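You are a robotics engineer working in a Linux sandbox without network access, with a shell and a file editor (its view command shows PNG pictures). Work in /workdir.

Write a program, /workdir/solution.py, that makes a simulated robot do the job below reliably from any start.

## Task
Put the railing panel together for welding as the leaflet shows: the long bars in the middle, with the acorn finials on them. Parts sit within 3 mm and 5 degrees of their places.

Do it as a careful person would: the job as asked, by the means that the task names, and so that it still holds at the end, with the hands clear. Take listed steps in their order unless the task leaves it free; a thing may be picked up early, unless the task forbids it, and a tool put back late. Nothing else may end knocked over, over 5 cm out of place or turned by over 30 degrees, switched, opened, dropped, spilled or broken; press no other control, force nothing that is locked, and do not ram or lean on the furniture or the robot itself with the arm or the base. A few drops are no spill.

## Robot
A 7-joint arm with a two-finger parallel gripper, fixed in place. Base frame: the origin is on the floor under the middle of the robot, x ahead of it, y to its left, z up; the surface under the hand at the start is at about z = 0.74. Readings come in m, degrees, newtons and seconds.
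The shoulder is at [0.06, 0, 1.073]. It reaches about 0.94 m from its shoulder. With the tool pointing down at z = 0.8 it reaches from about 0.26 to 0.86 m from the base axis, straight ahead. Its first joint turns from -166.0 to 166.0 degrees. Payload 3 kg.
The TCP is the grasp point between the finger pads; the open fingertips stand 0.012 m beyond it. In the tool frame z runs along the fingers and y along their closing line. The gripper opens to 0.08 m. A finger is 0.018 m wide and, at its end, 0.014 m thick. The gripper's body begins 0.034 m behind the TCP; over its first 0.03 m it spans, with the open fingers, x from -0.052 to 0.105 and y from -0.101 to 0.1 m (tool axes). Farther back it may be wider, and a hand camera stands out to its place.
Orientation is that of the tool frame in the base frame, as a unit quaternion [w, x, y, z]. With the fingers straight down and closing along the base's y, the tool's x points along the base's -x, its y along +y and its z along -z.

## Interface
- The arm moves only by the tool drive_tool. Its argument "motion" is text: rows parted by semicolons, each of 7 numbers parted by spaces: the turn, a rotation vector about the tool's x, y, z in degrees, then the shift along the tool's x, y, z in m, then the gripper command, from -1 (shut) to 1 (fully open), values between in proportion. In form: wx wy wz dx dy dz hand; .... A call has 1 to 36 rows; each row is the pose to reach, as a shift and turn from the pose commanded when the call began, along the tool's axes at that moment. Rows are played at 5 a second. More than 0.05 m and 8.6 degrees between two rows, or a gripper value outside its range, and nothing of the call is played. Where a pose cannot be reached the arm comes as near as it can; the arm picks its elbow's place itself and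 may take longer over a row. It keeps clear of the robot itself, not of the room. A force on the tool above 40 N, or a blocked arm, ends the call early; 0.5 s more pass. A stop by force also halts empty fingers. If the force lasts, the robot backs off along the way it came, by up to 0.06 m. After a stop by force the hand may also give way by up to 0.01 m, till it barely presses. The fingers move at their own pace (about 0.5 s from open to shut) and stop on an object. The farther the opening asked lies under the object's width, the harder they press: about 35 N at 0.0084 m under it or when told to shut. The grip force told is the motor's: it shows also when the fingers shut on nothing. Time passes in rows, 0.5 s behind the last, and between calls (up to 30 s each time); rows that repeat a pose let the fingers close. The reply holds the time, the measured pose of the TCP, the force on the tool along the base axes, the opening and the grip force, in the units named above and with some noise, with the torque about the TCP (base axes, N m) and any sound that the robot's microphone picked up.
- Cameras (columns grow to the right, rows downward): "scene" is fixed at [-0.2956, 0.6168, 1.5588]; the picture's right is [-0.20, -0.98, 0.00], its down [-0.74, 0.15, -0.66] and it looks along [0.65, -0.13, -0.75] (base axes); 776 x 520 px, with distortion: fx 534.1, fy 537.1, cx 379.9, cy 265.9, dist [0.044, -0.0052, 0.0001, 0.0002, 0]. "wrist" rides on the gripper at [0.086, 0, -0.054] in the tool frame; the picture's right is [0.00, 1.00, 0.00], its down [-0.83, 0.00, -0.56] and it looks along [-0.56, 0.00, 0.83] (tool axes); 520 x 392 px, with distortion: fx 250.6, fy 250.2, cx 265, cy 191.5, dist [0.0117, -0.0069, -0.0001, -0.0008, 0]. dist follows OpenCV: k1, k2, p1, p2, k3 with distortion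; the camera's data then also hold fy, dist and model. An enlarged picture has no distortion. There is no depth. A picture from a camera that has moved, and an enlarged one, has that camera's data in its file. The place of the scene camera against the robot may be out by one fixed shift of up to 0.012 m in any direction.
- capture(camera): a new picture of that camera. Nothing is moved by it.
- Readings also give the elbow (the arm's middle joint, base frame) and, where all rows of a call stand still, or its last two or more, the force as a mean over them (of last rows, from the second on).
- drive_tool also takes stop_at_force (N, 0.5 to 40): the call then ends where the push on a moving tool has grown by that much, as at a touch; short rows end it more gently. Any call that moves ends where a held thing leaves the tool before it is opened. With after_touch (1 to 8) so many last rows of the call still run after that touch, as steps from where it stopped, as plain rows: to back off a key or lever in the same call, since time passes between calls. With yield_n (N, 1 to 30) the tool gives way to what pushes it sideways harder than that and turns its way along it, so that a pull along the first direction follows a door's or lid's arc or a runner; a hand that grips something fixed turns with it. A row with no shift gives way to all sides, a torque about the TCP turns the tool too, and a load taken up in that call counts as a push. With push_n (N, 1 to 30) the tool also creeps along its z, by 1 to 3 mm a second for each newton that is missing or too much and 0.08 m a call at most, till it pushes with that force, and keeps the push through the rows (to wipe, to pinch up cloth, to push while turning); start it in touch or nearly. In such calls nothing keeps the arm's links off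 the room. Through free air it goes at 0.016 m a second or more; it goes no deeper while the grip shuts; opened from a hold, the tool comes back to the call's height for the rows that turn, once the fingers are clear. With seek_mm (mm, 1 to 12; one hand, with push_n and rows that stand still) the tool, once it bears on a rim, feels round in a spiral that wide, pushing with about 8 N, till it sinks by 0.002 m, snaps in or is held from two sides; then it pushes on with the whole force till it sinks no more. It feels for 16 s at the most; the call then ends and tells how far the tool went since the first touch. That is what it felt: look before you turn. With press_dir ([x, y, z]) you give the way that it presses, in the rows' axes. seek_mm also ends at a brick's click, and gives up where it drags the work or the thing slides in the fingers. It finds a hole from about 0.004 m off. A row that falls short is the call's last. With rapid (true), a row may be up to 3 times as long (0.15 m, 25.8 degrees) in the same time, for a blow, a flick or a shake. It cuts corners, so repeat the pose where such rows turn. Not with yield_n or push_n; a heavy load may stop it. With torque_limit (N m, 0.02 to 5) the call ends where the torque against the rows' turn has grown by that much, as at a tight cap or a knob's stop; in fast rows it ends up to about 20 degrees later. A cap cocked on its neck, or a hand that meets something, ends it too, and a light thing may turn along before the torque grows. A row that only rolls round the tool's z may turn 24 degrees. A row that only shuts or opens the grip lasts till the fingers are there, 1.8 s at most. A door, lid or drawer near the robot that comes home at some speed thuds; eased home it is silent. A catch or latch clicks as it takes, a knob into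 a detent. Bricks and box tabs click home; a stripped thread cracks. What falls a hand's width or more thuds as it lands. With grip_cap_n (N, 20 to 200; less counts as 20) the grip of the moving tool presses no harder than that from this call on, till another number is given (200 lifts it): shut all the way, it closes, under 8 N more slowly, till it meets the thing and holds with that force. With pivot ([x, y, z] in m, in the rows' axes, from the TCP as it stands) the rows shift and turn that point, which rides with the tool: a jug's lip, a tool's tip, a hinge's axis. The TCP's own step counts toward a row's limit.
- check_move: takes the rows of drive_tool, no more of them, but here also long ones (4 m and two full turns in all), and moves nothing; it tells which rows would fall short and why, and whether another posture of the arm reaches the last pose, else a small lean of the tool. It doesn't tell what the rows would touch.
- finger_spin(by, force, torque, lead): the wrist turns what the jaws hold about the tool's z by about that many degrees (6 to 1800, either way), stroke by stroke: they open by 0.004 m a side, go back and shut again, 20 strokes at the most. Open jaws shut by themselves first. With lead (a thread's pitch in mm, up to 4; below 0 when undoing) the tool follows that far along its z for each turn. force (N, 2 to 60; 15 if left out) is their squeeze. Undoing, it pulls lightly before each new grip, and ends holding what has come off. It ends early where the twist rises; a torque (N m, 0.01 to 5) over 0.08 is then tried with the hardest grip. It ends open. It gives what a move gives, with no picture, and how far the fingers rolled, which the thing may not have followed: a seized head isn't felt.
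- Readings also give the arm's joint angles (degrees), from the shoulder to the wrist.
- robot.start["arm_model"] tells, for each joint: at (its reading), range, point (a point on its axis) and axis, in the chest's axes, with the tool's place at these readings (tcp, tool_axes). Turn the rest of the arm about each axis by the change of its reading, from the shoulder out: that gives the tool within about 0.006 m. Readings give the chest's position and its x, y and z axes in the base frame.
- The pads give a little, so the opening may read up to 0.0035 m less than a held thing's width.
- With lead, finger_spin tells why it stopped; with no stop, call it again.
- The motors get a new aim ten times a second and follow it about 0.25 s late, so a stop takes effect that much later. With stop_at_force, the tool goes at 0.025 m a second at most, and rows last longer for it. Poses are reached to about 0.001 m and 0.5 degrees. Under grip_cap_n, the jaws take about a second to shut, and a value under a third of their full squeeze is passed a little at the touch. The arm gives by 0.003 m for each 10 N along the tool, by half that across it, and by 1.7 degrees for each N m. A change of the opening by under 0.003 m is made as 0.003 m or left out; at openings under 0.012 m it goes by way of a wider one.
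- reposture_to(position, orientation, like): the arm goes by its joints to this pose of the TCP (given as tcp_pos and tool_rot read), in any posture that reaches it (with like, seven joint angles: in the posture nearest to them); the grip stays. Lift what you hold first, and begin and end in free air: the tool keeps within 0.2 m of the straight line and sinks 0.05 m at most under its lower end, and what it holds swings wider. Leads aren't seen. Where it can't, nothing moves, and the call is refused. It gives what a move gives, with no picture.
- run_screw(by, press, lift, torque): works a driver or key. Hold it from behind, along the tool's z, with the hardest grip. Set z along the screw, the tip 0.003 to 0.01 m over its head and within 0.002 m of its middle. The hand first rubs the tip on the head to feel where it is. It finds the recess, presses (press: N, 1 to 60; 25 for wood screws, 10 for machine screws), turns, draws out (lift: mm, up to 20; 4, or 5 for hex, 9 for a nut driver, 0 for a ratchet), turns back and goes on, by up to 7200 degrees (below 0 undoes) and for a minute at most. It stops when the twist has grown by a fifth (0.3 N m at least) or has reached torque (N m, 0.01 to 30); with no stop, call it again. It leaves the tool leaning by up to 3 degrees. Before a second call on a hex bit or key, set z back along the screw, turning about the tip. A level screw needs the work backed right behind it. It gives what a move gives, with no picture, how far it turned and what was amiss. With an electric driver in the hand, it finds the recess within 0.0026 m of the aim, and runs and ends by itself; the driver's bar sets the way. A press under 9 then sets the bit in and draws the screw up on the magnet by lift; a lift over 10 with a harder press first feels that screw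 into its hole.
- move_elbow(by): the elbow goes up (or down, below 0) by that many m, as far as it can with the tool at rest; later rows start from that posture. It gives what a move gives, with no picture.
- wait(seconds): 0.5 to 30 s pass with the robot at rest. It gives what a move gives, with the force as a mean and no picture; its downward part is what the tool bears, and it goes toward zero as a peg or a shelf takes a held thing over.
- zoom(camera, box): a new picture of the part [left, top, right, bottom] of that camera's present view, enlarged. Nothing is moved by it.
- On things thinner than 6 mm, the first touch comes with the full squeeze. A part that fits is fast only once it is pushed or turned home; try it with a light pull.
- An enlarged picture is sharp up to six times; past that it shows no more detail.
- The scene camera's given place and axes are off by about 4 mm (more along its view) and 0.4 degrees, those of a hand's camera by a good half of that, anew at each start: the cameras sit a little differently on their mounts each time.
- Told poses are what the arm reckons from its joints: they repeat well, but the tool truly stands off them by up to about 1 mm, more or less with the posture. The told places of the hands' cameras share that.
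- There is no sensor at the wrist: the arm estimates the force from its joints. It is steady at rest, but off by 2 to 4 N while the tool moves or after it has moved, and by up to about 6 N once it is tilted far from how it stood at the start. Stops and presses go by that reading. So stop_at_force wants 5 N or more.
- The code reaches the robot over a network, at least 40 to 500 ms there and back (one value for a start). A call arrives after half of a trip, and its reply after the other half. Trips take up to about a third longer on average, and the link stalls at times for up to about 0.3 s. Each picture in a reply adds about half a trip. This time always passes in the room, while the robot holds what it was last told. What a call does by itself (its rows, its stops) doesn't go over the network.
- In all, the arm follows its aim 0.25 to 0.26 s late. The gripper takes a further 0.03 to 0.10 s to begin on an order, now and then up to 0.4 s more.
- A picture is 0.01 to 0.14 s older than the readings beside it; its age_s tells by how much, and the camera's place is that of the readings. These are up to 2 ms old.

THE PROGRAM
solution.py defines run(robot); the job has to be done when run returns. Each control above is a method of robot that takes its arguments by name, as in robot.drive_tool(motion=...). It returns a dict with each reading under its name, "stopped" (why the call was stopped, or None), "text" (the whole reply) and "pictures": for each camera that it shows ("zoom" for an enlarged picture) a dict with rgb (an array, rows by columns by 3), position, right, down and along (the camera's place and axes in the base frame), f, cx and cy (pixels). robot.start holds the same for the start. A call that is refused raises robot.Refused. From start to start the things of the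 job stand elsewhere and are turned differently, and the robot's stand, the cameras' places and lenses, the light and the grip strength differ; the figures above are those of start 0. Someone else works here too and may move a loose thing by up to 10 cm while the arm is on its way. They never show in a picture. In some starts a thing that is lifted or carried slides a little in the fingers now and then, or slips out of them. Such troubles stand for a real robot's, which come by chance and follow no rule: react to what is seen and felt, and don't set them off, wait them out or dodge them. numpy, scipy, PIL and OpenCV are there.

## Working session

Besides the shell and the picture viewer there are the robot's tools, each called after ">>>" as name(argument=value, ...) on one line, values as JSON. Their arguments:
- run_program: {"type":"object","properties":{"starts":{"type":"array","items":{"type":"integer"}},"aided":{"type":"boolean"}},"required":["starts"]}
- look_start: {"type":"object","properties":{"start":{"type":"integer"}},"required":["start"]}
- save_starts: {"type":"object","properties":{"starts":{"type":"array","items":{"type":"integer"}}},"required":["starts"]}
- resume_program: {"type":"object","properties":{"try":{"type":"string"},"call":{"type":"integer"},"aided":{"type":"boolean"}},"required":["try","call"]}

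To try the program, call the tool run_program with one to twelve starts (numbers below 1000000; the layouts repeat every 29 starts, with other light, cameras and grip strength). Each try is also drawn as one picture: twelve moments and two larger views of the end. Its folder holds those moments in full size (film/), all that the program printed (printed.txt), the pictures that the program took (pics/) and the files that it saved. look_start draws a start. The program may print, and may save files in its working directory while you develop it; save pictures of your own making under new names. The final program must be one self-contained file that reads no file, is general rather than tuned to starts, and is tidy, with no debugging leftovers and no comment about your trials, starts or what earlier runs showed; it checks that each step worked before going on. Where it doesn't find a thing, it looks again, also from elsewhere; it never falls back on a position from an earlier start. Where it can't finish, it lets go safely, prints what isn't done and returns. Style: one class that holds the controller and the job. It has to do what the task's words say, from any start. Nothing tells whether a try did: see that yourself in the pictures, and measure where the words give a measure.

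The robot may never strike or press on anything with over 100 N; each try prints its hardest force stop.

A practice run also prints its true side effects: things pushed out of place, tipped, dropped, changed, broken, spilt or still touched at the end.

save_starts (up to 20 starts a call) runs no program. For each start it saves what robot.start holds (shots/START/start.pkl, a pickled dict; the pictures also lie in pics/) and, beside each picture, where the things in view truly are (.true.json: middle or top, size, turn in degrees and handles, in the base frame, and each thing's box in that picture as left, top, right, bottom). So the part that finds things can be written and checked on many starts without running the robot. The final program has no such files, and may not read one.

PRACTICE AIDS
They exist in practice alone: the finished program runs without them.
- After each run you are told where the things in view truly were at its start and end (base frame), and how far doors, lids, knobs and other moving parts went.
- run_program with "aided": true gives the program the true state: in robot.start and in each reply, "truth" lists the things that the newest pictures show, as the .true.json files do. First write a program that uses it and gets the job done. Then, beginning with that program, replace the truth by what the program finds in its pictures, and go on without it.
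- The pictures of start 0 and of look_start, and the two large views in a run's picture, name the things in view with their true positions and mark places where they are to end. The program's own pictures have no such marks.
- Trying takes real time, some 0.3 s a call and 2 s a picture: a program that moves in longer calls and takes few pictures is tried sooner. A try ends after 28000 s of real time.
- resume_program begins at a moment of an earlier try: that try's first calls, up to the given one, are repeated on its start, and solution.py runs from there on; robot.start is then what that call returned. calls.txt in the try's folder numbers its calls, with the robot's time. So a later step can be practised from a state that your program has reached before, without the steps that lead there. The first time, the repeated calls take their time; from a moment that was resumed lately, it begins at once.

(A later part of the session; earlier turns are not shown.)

```bash
cd /workdir; cat > tr.sh <<'E'
#!/bin/bash
# tr.sh run from to : trace lines between call numbers
awk -v a=${2:-0} -v b=${3:-99999} '{ if (match($0,/^\[[0-9]+/)) n=substr($0,2,RLENGTH-1)+0; if (n>=a && n<=b) print }' runs/$1/out.txt | sed -E 's/ +/ /g; s/\[ /[/g; s/ z\[0.0, 0.0, 1.0\] h0//g' | cut -c1-${W:-230}
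E
chmod +x tr.sh; ./tr.sh 009_start4 | grep -v "study\|gripped"; tail -qn1 runs/009*/out.txt
```

```text
[24 55s] mount [-0.9 2.5 1.2 -0.5 -2.3 -2.8] base [441.8 292.5 741.2] z[0.0, 0.0, 1.0] h127
[73 153s] survey cpu 17 missing {} ['leaflet', 'tray', 'rack'] base [441.6 292.8 741.2] z[0.0, 0.0, 1.0] h127
 short 198 560; long 233 594; short 268 629; long 303 665; rail 696 201; rail 628 377; ball 197 706; sleev 108 486; sleev 198 492; sleev 200 393; ball 371 619; acorn 467 556; sleev 519 503; acorn 582 537; ring 540 77; ring 680 55;
[73 153s] ===== long bar -0.033
[73 153s] pick long bar [233.3 594.4 836.6] att [0. 0. -0.] grip [0. 0. 76.] rel [7.2 0. -0. ] 0.012 0
[78 168s] feel True [0.5 -0. 0. ] [1.3, 2.4, -1.4]
[84 178s] load [-3.5 -0.5 3.7] [-0.1 1.3 -0. ] 0.81
[84 178s] base [0.4 -0.2 -0.1] 0.05 tips [0. 0. 0.] [0.91]
[84 178s] release [7.2 -1.3 0.1] 0.012 0
[86 182s] feel True [-0.1 -0. 0.7] [-0.9, 3.7, 1.8]
[92 194s] misfit long bar 0.07 0.79 [-0. 0.2 0. ] [-0. -0.1 0. ]
[92 194s] ===== long bar 0.033
[92 194s] pick long bar [303.5 664.7 836.6] att [0. 0. -0.] grip [0. 0. 76.] rel [7.2 0. -0. ] 0.012 0
[98 208s] feel True [-0.5 0.3 0.2] [0.3, 2.3, -0.2]
[104 216s] load [-2.7 -0.7 3.1] [-0.1 0.9 -0. ] 0.81
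[104 216s] base [0.1 0.3 0.1] 0.08 tips [0. 0. 0.] [0.84]
[104 216s] release [7.3 -0.9 0.1] 0.012 0
[106 221s] feel True [-0.1 0.4 0.7] [-0.7, 3.2, 1.3]
[112 233s] misfit long bar 0.25 0.75 [0.1 0.8 0.1] [0.2 -0.1 0. ]
[112 233s] ===== short bar -0.099
[112 233s] pick short bar [198. 559.5 822.6] att [0. 0. -0.] grip [0. 0. 62.] rel [-7.7 0. -0. ] 0.012 0
[117 244s] feel True [-0.4 -0.3 -0.2] [-0.1, 1.6, -1.4]
[124 257s] load [-2.5 -0.6 2.6] [-0. 0.7 -0. ] 0.77
[124 257s] base [0.1 -0.4 -0. ] -0.17 tips [0. 0. 0.] [0.83]
[124 257s] release [-7.9 -0.7 0. ] 0.012 0
[126 261s] feel True [0.2 0.3 1.3] [-1.9, 2.3, 5.3]
[132 274s] misfit short bar 0.29 0.79 [0.2 0.2 0.8] [0.1 -0.2 0. ]
[132 274s] ===== short bar 0.099
[132 274s] pick short bar [268.1 629.3 822.6] att [0. 0. -0.] grip [0. 0. 62.] rel [-7.9 0. -0. ] 0.012 0
[137 285s] feel True [-0. 0.4 -0.2] [-0.3, 1.9, -0.7]
[144 295s] load [-2.5 -0.1 2.2] [-0.1 1. 0. ] 0.79
[144 295s] base [0. 0.4 -0.4] 0.21 tips [0. 0. 0.] [0.83]
[144 295s] release [-7.7 -1. 0.1] 0.012 0
[146 300s] feel False [-0.2 0.2 1.9] [-0.1, 1.7, 1.0]
[152 312s] misfit short bar 0.17 0.69 [-0.1 0.3 0.4] [0.7 -0.2 0. ]
[152 312s] ===== sleeve -0.099
[152 312s] pick sleeve [199.8 393.4 753.1] att [255. 15. -0.] grip [0. 0. 4.] rel [187.3 15. -0. ] 0.012 0.086
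[158 323s] feel True [-0.3 0.2 -0.7] [0.5, 2.7, 1.4]
[165 333s] load [2.1 -0. -0.5] [-0.1 -0.1 -0. ] 0.72
[165 333s] base [-0.4 -1.4 0.1] -0.25 tips [0.6 0.7 0. ] [0.74, 0.79]
[165 333s] release [187.1 15.1 0.1] 0.012 0.0867
[167 340s] feel True [0. -0.2 0.3] [1.2, 1.6, -0.7]
[173 348s] misfit sleeve 0.27 0.75 [0.6 -0.5 0.2] [-0.1 -0.1 -0. ]
[173 348s] ===== sleeve -0.033
[173 348s] pick sleeve [108.2 486.4 753.4] att [0. 0. -0.] grip [0. 0. 4.] rel [7.1 0. -0. ] 0.012 0.113
[180 364s] feel True [0.2 -0.1 -0. ] [-1.6, 2.7, -0.1]
[186 374s] load [0.3 -0. -0.5] [0.4 -0.3 -0. ] 0.7
[186 374s] base [0.3 1. -0.1] 0.06 tips [-1.1 -0.1 0. ] [0.88, 0.67]
[186 374s] release [7.1 0.3 -0.4] 0.012 0.1147
[188 380s] feel True [-0.3 -0.3 0.3] [-1.0, 2.3, -1.5]
[194 392s] misfit sleeve 0.16 0.75 [-0.4 -0. 0.3] [-0. -0.2 -0. ]
[194 392s] ===== sleeve 0.033
[194 392s] pick sleeve [198.1 492. 753.8] att [240. 0. -0.] grip [0. 0. 4.] rel [247.2 0. -0. ] 0.012 0.113
[200 404s] feel True [0.2 0.5 -0.1] [-0.2, 1.9, 0.2]
[206 413s] load [1. 0. -0.2] [-0. -0.6 0. ] 0.75
[206 413s] base [-0.4 -0.6 0.2] -0.02 tips [0.1 0.7 0. ] [0.82, 0.76]
[206 413s] release [247.1 0.6 0. ] 0.012 0.1138
[208 419s] feel True [0.3 0.4 0.1] [-1.0, 1.7, 1.2]
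[214 427s] misfit sleeve 0.55 0.69 [1.6 -0.4 0. ] [0.1 0. 0. ]
[214 427s] ===== sleeve 0.099
[214 427s] pick sleeve [519.3 503. 753.7] att [0. 0. -0.] grip [0. 0. 4.] rel [-7.9 0. -0. ] 0.012 0.085
[220 440s] feel True [-0.4 0.3 0.1] [-1.4, 1.7, 1.2]
[227 449s] load [0.6 -0.2 -0.5] [-0.3 -0.7 0. ] 0.82
[227 449s] base [0.7 0.9 0. ] 0.21 tips [-0.9 0.1 0. ] [0.86, 0.71]
[227 449s] release [-7.6 0.7 0.3] 0.012 0.0861
[229 455s] feel True [-0. -0. -0.1] [0.2, 2.3, -0.5]
[235 467s] misfit sleeve 0.08 0.72 [0.1 -0.2 -0.1] [-0. -0.1 -0. ]
[235 467s] ===== rail 0.0
[235 467s] pick rail [695.5 200.9 748.8] z[0.0, 0.0, 1.0] h59 att [238.9 0. -0. ] grip [0. 0. 10.] rel [-52.7 0. -0. ] 0.012 0.087
[241 477s] feel True [-0.2 -0.3 -0.1] [-1.0, 2.5, 0.5]
[245 484s] base [-0.2 -0.5 0.2] -0.15 tips [-0.5 0.4 0. ] [0.84, 0.0, 0.74, 0.77, 0.72]
[247 487s] load [-1.2 -0.5 1. ] [-0. -1. 0.] 0.82
[247 487s] release [-52.8 1. 0. ] 0.012 0.087
[249 492s] feel True [-0.4 0.2 0.2] [0.5, 1.8, -3.4]
[250 492s] load [-0.2 0.2 -0.3] [0.1 -0.1 0. ] 0.61
[257 505s] misfit rail 0.37 0.78 [0.6 0.7 -0.6] [0. 0. -0.2]
[257 505s] ===== ring 0.0
[257 505s] pick ring [680. 55.2 765.2] z[-0.59, 0.81, 0.0] h126 att [216.1 -0. -0. ] grip [-13. -29.5 0. ] rel [-52.8 -10. 0. ] 0.003 0.013
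[263 523s] feel True [0.2 0.4 -0.1] [2.1, 0.5, 0.0]
[270 534s] load [1. -0.4 0.5] [0.2 0.5 -0. ] 0.92
[270 534s] base [-0.2 -0. -0.5] -0.01 tips [0. 0. 0.] [0.73, 0.52, 0.0]
[270 534s] release [-52.8 -10.5 -0.2] 0.0015 0.0101
[272 542s] feel True [-0.3 -0.1 -0.4] [-0.9, 0.2, -0.8]
[280 556s] misfit ring 0.36 0.64 [-0.7 0.8 0.2] [-0. 0. -0.1]
[280 556s] ===== ring -0.066
[280 556s] pick ring [597.6 -12.6 765.1] z[0.94, 0.35, 0.0] h20 att [110.4 5. -0. ] grip [-13. -29.5 0. ] rel [127.2 5. -0. ] 0.003 0.003
[287 573s] feel True [0. 0.3 0.6] [0.5, 1.5, -0.5]
[294 584s] load [0. -0.1 1.1] [0.2 0.5 -0. ] 0.96
[294 584s] base [-0.3 -0.4 -0.1] -0.00 tips [0. 0. 0.] [0.68, 0.0, 0.73]
[294 584s] release [127.1 4.5 -0.2] 0.003 0.0013
[296 593s] feel True [0.6 0.4 0.2] [-1.3, 2.6, 2.0]
[302 603s] misfit ring 0.3 0.66 [-0.4 -0.8 -0.1] [-0. -0. 0.1]
[302 603s] ===== ring 0.066
[302 603s] pick ring [540.5 77.5 765.1] z[0.9, 0.44, 0.0] h26 att [-64. 0. -0.] grip [-13. -29.5 0. ] rel [-52.8 5. 0. ] 0.003 0.003
[308 615s] feel True [-0.3 0.4 0.2] [0.1, 2.1, -1.6]
[314 625s] load [0.3 -0.4 0.9] [0. 0.5 -0. ] 0.93
[314 625s] base [-0. 0.4 0. ] -0.04 tips [0. 0. 0.] [0.76, 0.68, 0.0]
[314 625s] release [-52.9 4.5 -0. ] 0.003 0.0015
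[316 634s] feel True [0.3 -0.2 0.3] [0.2, 2.1, -2.1]
[323 646s] misfit ring 0.19 0.68 [-0.5 0.3 0.1] [-0. 0. 0.3]
[323 646s] ===== rail 0.0
[323 646s] pick rail [627.6 376.8 748.8] z[0.0, 0.0, 1.0] h101 att [-78.6 0. -0. ] grip [0. 0. 10.] rel [-52.9 0. -0. ] 0.003 0.005
[330 657s] feel True [0.6 -0.3 0. ] [-1.1, 3.6, 1.8]
[334 664s] base [-0.1 0.1 0.5] 0.03 tips [0.2 -0.4 0. ] [0.86, 0.09, 0.86, 0.74, 0.69]
[336 668s] load [-0.8 -0.5 0.9] [-0. -0.6 -0.1] 0.84
[336 668s] release [-53. 0.6 0. ] 0.003 0.0045
[338 673s] feel True [0.3 -0.4 -0.3] [-1.5, 1.2, -2.5]
[339 673s] load [-0.6 -0.2 -0.9] [0.1 -1.6 -0.1] 0.43
[346 688s] misfit rail 0.37 0.85 [-1.1 -0. -0.3] [0. 0. 0.1]
[346 688s] ===== ball finial -0.099
[346 688s] pick ball finial [371.5 619.3 764.2] att [0. 0. -0.] grip [-0. -0. -5.5] rel [-7.8 0. -0. ] 0.012 0
[353 703s] feel True [0.8 -0.3 -0.1] [-0.7, 5.2, -1.2]
[360 714s] load [-0.8 -0.5 0.6] [-0.7 0.5 0. ] 0.71
[360 714s] base [0.3 -0.1 -0.5] -0.05 tips [-0.4 0.3 0. ] [0.81, 0.73]
[360 714s] release [-7.9 -0.5 0.7] 0.012 0
[362 719s] feel True [1. 0. 2.] [1.1, 1.6, 5.0]
[368 731s] misfit ball finial 0.21 0.83 [0.1 -0.5 0.3] [0.1 -0.1 -0. ]
[368 731s] ===== ball finial 0.099
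[368 731s] pick ball finial [197.5 705.8 764.7] att [0. 0. -0.] grip [-0. -0. -5.5] rel [-7.9 0. -0. ] 0.012 0
[375 746s] feel True [0.6 0.4 0.2] [-0.7, 0.7, -0.8]
[383 758s] load [-1.2 -0.6 0.4] [0.3 -0.5 -0. ] 0.7
[383 758s] base [0.3 0.3 0.5] 0.20 tips [-1. 0.3 0. ] [0.79, 0.72]
[383 758s] release [-7.7 0.5 -0.3] 0.012 0
[385 764s] feel False [0.9 0.8 2.6] [-0.4, 3.3, 1.2]
[391 775s] misfit ball finial 0.12 0.76 [0.1 -0.3 0.2] [0.2 -0.1 -0. ]
[391 775s] ===== acorn finial -0.033
[391 775s] pick acorn finial [466.5 555.6 766. ] att [15. 0. -0.] grip [-0. -0. -6.5] rel [7.3 0. -0. ] 0.012 0
[398 790s] feel True [0.3 0.5 -0.5] [-1.7, 2.2, -0.7]
[404 799s] load [-0.2 -0.4 0.1] [0. -1.5 -0. ] 0.72
[404 799s] base [-0.4 -0.5 -0.2] -0.20 tips [-0.4 0. 0. ] [0.79, 0.7]
[404 799s] release [7.1 1.5 -0. ] 0.012 0
[406 805s] feel False [0.1 -0.2 2.6] [0.4, 3.5, -0.1]
[414 820s] misfit acorn finial 0.22 0.87 [-0.4 -0.2 0.5] [0. -0.2 0. ]
[414 820s] ===== acorn finial 0.033
[414 820s] pick acorn finial [581.9 536.6 766.2] att [210. 0. -0.] grip [-0. -0. -6.5] rel [172.1 0. -0. ] 0.012 0
Setback: the acorn finial is not where it was.
[435 865s] STOP None [-46.6, -22.0, 162.7, 91.1, -16.7, 70.4, -79.9] [-0.7, -0.2, -0.3]
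Setback: the arm was stopped on its way.
[457 915s] survey cpu 74 missing {} ['leaflet', 'tray', 'rack'] base [441.4 292.5 741.1] z[0.0, 0.0, 1.0] h127
 acorn 582 537
[457 915s] ===== acorn finial 0.033
[457 915s] pick acorn finial [582. 536.6 766.2] att [210. 0. -0.] grip [-0. -0. -6.5] rel [172.1 0. -0. ] 0.012 0
[463 928s] feel True [0.3 0.5 -0.4] [-1.6, 2.2, 1.1]
[470 937s] load [0.9 -0. -0.8] [0.1 -1.6 -0. ] 0.74
[470 937s] base [-0.2 -0.2 -0.2] 0.05 tips [1.2 -0.1 0. ] [0.85, 0.7]
[470 937s] release [172.2 1.6 -0.1] 0.012 0
[472 943s] feel False [0.7 0.7 3.5] [0.5, 1.7, 1.8]
[478 952s] misfit acorn finial 0.61 0.83 [-0.5 -1.3 1.2] [0. -0.3 -0. ]
[479 956s] end real 1112 cpu 77
[440 880s] end real 1069 cpu 95
[583 1412s] end real 1954 cpu 420
[362 641s] end real 748 cpu 80
[507 1043s] end real 1227 cpu 114
[479 956s] end real 1112 cpu 77
[460 1013s] end real 1196 cpu 226
```

View /workdir/runs/009_start4/film.png

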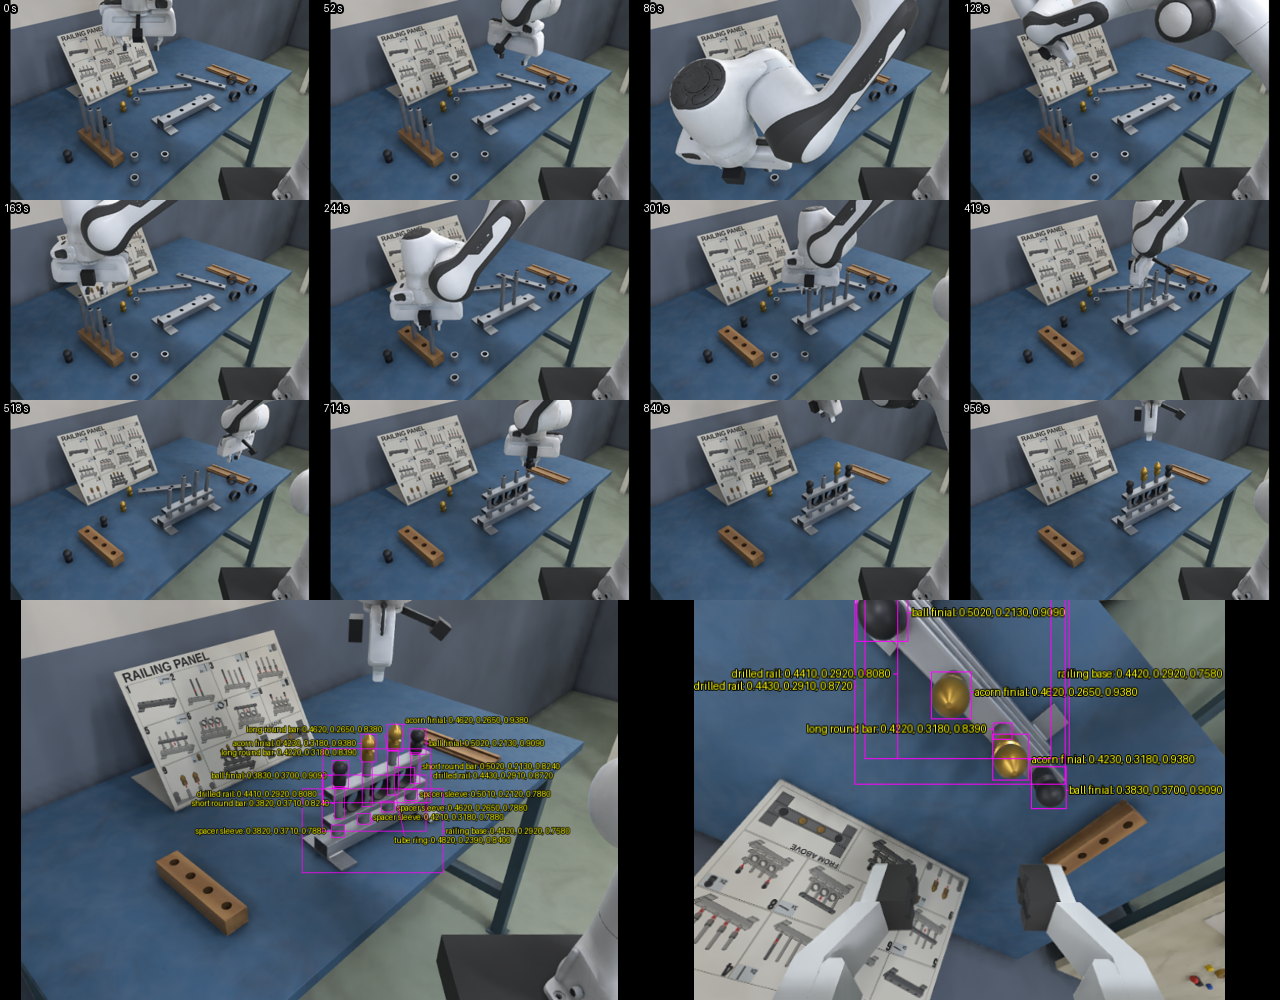

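```bash
cd /workdir && for s in 0 1; do echo START $s; ./tr.sh 009_start$s 75 | grep -B4 -A3 "Setback" | grep -v "gripped\|feel True\|^--" ; done; grep -h "misfit ring\|feel False" runs/009*/out.txt | sed -E 's/ +/ /g'
```

```text
START 0
[341 670s] base [-0. 0.4 0.5] 0.06 tips [0.7 -0.6 0. ] [0.84, 0.67, 0.62, 0.7, 0.0]
[343 673s] load [0.4 -0.8 -0.6] [-0.1 -0.1 -0.1] 0.72
[343 673s] release [143.9 0.1 0.1] 0.003 0.0056
Setback: the rail sits askew in the fingers.
Setback: the base is not to be seen.
Setback: the base is not to be seen.
Setback: the base is not to be seen.
Setback: the rail slipped out of the fingers.
[411 827s] study [275. 792.2 765.2] ['acorn finial [275. 792. 765.3]'] [0.71]
[415 832s] study [153. 945. 755.5] [] []
[419 840s] study [517. 680.8 764.9] ['acorn finial [516.8 680.9 764.8]'] [0.75]
[429 856s] base [-0. -0.1 0. ] 0.01 tips [-0. -0.3 0. ] [0.74, 0.0, 0.79, 0.73, 0.84]
[431 859s] load [-3. -0.2 -2.2] [-0.3 1.7 0.2] 0.83
Setback: the hand has no room to set the rail in.
[431 859s] set down rail [394.5 285.9 748. ] z[0.0, 0.0, 1.0] h131
[431 859s] set down rail [394.5 285.9 748. ] z[0.0, 0.0, 1.0] h-49
[431 859s] set down rail [650. 5.3 748. ] z[0.0, 0.0, 1.0] h136
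START 1
[113 239s] misfit long bar 0.16 0.7 [-0.3 0.3 0.2] [-0.3 0.1 -0. ]
[113 239s] ===== short bar -0.099
[113 239s] pick short bar [197.6 558.3 822.8] att [0. 0. -0.] grip [0. 0. 62.] rel [-44.8 0. -0. ] 0.012 0
Setback: the short bar slipped out of the fingers.
[146 306s] study [189. 924. 756.6] ['unknown [213. 948. 756.6]', 'unknown [189. 921. 756.6]'] [0.24, 0.15]
[146 306s] survey cpu 38 missing {} ['leaflet', 'tray', 'rack', 'unknown', 'unknown'] base [455.9 341.7 741.4]
 rail 836 220; rail 642 183; ball 316 813; ball 432 678; sleev 426 589; acorn 484 616; sleev 284 502; sleev 183 440; sleev 263 428; acorn 627 458; ring 711 349; ring 668 54; ring 579 26; short 197 557; short 268 629
[350 693s] misfit ring 0.38 0.56 [-0.8 0.5 0.6] [0. 0. 0.3]
[350 693s] ===== rail 0.0
[350 693s] pick rail [835.7 220. 748.4] z[0.0, 0.0, 1.0] h28 att [207.9 -15. -0. ] grip [0. 0. 10.] rel [-73.3 -15. -0. ] 0.012 0
Setback: the rail slipped out of the fingers.
[376 746s] study [183. 906. 756.6] ['unknown [210. 948. 756.6]', 'unknown [183. 918. 756.6]', 'unknown [156. 891. 756.6]'] [0.26, 0.19, 0.16]
[380 756s] study [483.9 615.8 766.2] ['acorn finial [483.8 615.8 765.8]'] [0.68]
[380 756s] survey cpu 85 missing {} ['leaflet', 'tray', 'rack', 'unknown', 'unknown', 'unknown'] base [455.9 341.3 741.8]
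[392 782s] load [1. 0.2 -0.7] [0.2 -0.1 0. ] 0.88
[395 788s] feel False [0.7 0.4 2. ] [1.2, -1.0, -2.2]
[397 791s] pick rail [538.7 144.3 749.1] z[0.0, 0.0, 1.0] h107 att [-73.2 0. -0. ] grip [0. 0. 10.] rel [0.3 0. -0. ] 0.003 0.005
Setback: the rail slipped out of the fingers.
[420 833s] survey cpu 92 missing {} ['leaflet', 'tray', 'rack'] base [455.5 341.2 741.6]
 ball 316 813; ball 432 678; acorn 627 458; acorn 484 616; rail 543 147
[420 833s] ===== rail 0.0
[431 860s] base [1. 0.2 0. ] -0.32 tips [0.7 0. 0. ] [0.88, 0.61, 0.68, 0.63, 0.02]
[433 864s] load [-0.5 0.3 -0.5] [-0. -0.8 -0. ] 0.76
[433 864s] release [-0. 0.8 0. ] 0.003 0.0061
Setback: the rail sits askew in the fingers.
Setback: the base is not to be seen.
[467 942s] study [195. 549. 756.6] [] []
[471 949s] study [306. 621. 756.6] [] []
[475 956s] study [431.9 678.1 764.9] [] []
[546 1332s] load [-3.9 0.2 7.7] [-0.1 0.3 0.1] 0.76
[549 1337s] feel False [0.5 0.4 20. ] [0.7, -1.3, -2.8]
[551 1339s] ===== rail 0.0
[551 1339s] pick rail [390.4 594.3 749.1] z[0.0, 0.0, 1.0] h151 att [-29.1 0. -0. ] grip [0. 0. 10.] rel [1.1 0. -0. ] 0.003 0.005
Setback: the rail is not where it was.
[571 1380s] study [435. 684. 756.6] ['ball finial [431.8 678. 764.6]'] [0.69]
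[575 1389s] study [486. 618. 756.6] ['acorn finial [483.8 615.7 766.2]'] [0.69]
[579 1400s] study [630. 459. 756.6] ['acorn finial [626.5 458.5 765.9]'] [0.69]
[579 1400s] survey cpu 420 missing {} ['leaflet', 'tray', 'rack'] base [456. 341.7 741.9]
 ball 316 813; rail 395 604; ball 432 678; acorn 484 616; acorn 626 458
[579 1400s] ===== rail 0.0
[579 1400s] pick rail [395.2 603.6 749.4] z[0.0, 0.0, 1.0] h146 att [-33.8 0. -0. ] grip [0. 0. 10.] rel [0.4 0. -0. ] 0.003 0.005
Setback: the rail is not where it was.
Not done: rail, ball finial, ball finial, acorn finial, acorn finial
[583 1412s] end real 1954 cpu 420
[145 287s] feel False [0.8 0.1 1.8] [1.9, 1.3, 3.3]
[275 535s] misfit ring 0.34 0.64 [-0.9 0.1 0.4] [-0. -0. 0.1]
[295 579s] misfit ring 0.51 0.66 [ 1. -1.1 0. ] [-0. 0. 0.4]
[315 617s] misfit ring 0.21 0.62 [-0.5 0.3 0.2] [0. 0. 0.3]
[330 653s] feel False [ 0.2 -0.5 2.9] [1.1, 1.8, -1.5]
[437 874s] feel False [0.3 0.5 2.3] [0.4, 1.3, -2.1]
[309 603s] misfit ring 0.13 0.56 [ 0.3 -0. 0.1] [0. 0. 0.4]
[330 650s] misfit ring 0.36 0.59 [0.7 0.7 0.3] [-0. 0. 0.7]
[350 693s] misfit ring 0.38 0.56 [-0.8 0.5 0.6] [0. 0. 0.3]
[395 788s] feel False [0.7 0.4 2. ] [1.2, -1.0, -2.2]
[549 1337s] feel False [ 0.5 0.4 20. ] [0.7, -1.3, -2.8]
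[146 296s] feel False [0. 0.3 2.1] [-1.8, 0.6, 0.4]
[276 556s] misfit ring 0.26 0.68 [-0.1 -0.7 0.3] [-0. -0. 0.5]
[296 598s] misfit ring 0.3 0.7 [ 0.5 -0.6 0.4] [-0. -0. 0.]
[316 640s] misfit ring 0.26 0.68 [-0.6 0.5 -0.2] [ 0. -0. 1.1]
[146 300s] feel False [-0.2 0.2 1.9] [-0.1, 1.7, 1.0]
[280 556s] misfit ring 0.36 0.64 [-0.7 0.8 0.2] [-0. 0. -0.1]
[302 603s] misfit ring 0.3 0.66 [-0.4 -0.8 -0.1] [-0. -0. 0.1]
[323 646s] misfit ring 0.19 0.68 [-0.5 0.3 0.1] [-0. 0. 0.3]
[385 764s] feel False [0.9 0.8 2.6] [-0.4, 3.3, 1.2]
[406 805s] feel False [ 0.1 -0.2 2.6] [0.4, 3.5, -0.1]
[472 943s] feel False [0.7 0.7 3.5] [0.5, 1.7, 1.8]
[87 175s] feel False [0.2 0.1 2.2] [-0.5, 1.4, 2.8]
[127 247s] feel False [0.2 0.5 2.8] [-0.8, 0.9, 2.9]
[148 282s] feel False [-0.2 0.8 2.5] [-0.6, -1.3, 2.0]
[342 635s] misfit ring 0.3 0.73 [ 0.6 -0. 0.7] [ 0. -0. 0.1]
[362 680s] misfit ring 0.27 0.72 [-0.2 -0.3 0.7] [0. 0. 0.2]
[382 721s] misfit ring 0.51 0.74 [-1.1 -0.2 1. ] [ 0. 0. -0.1]
```

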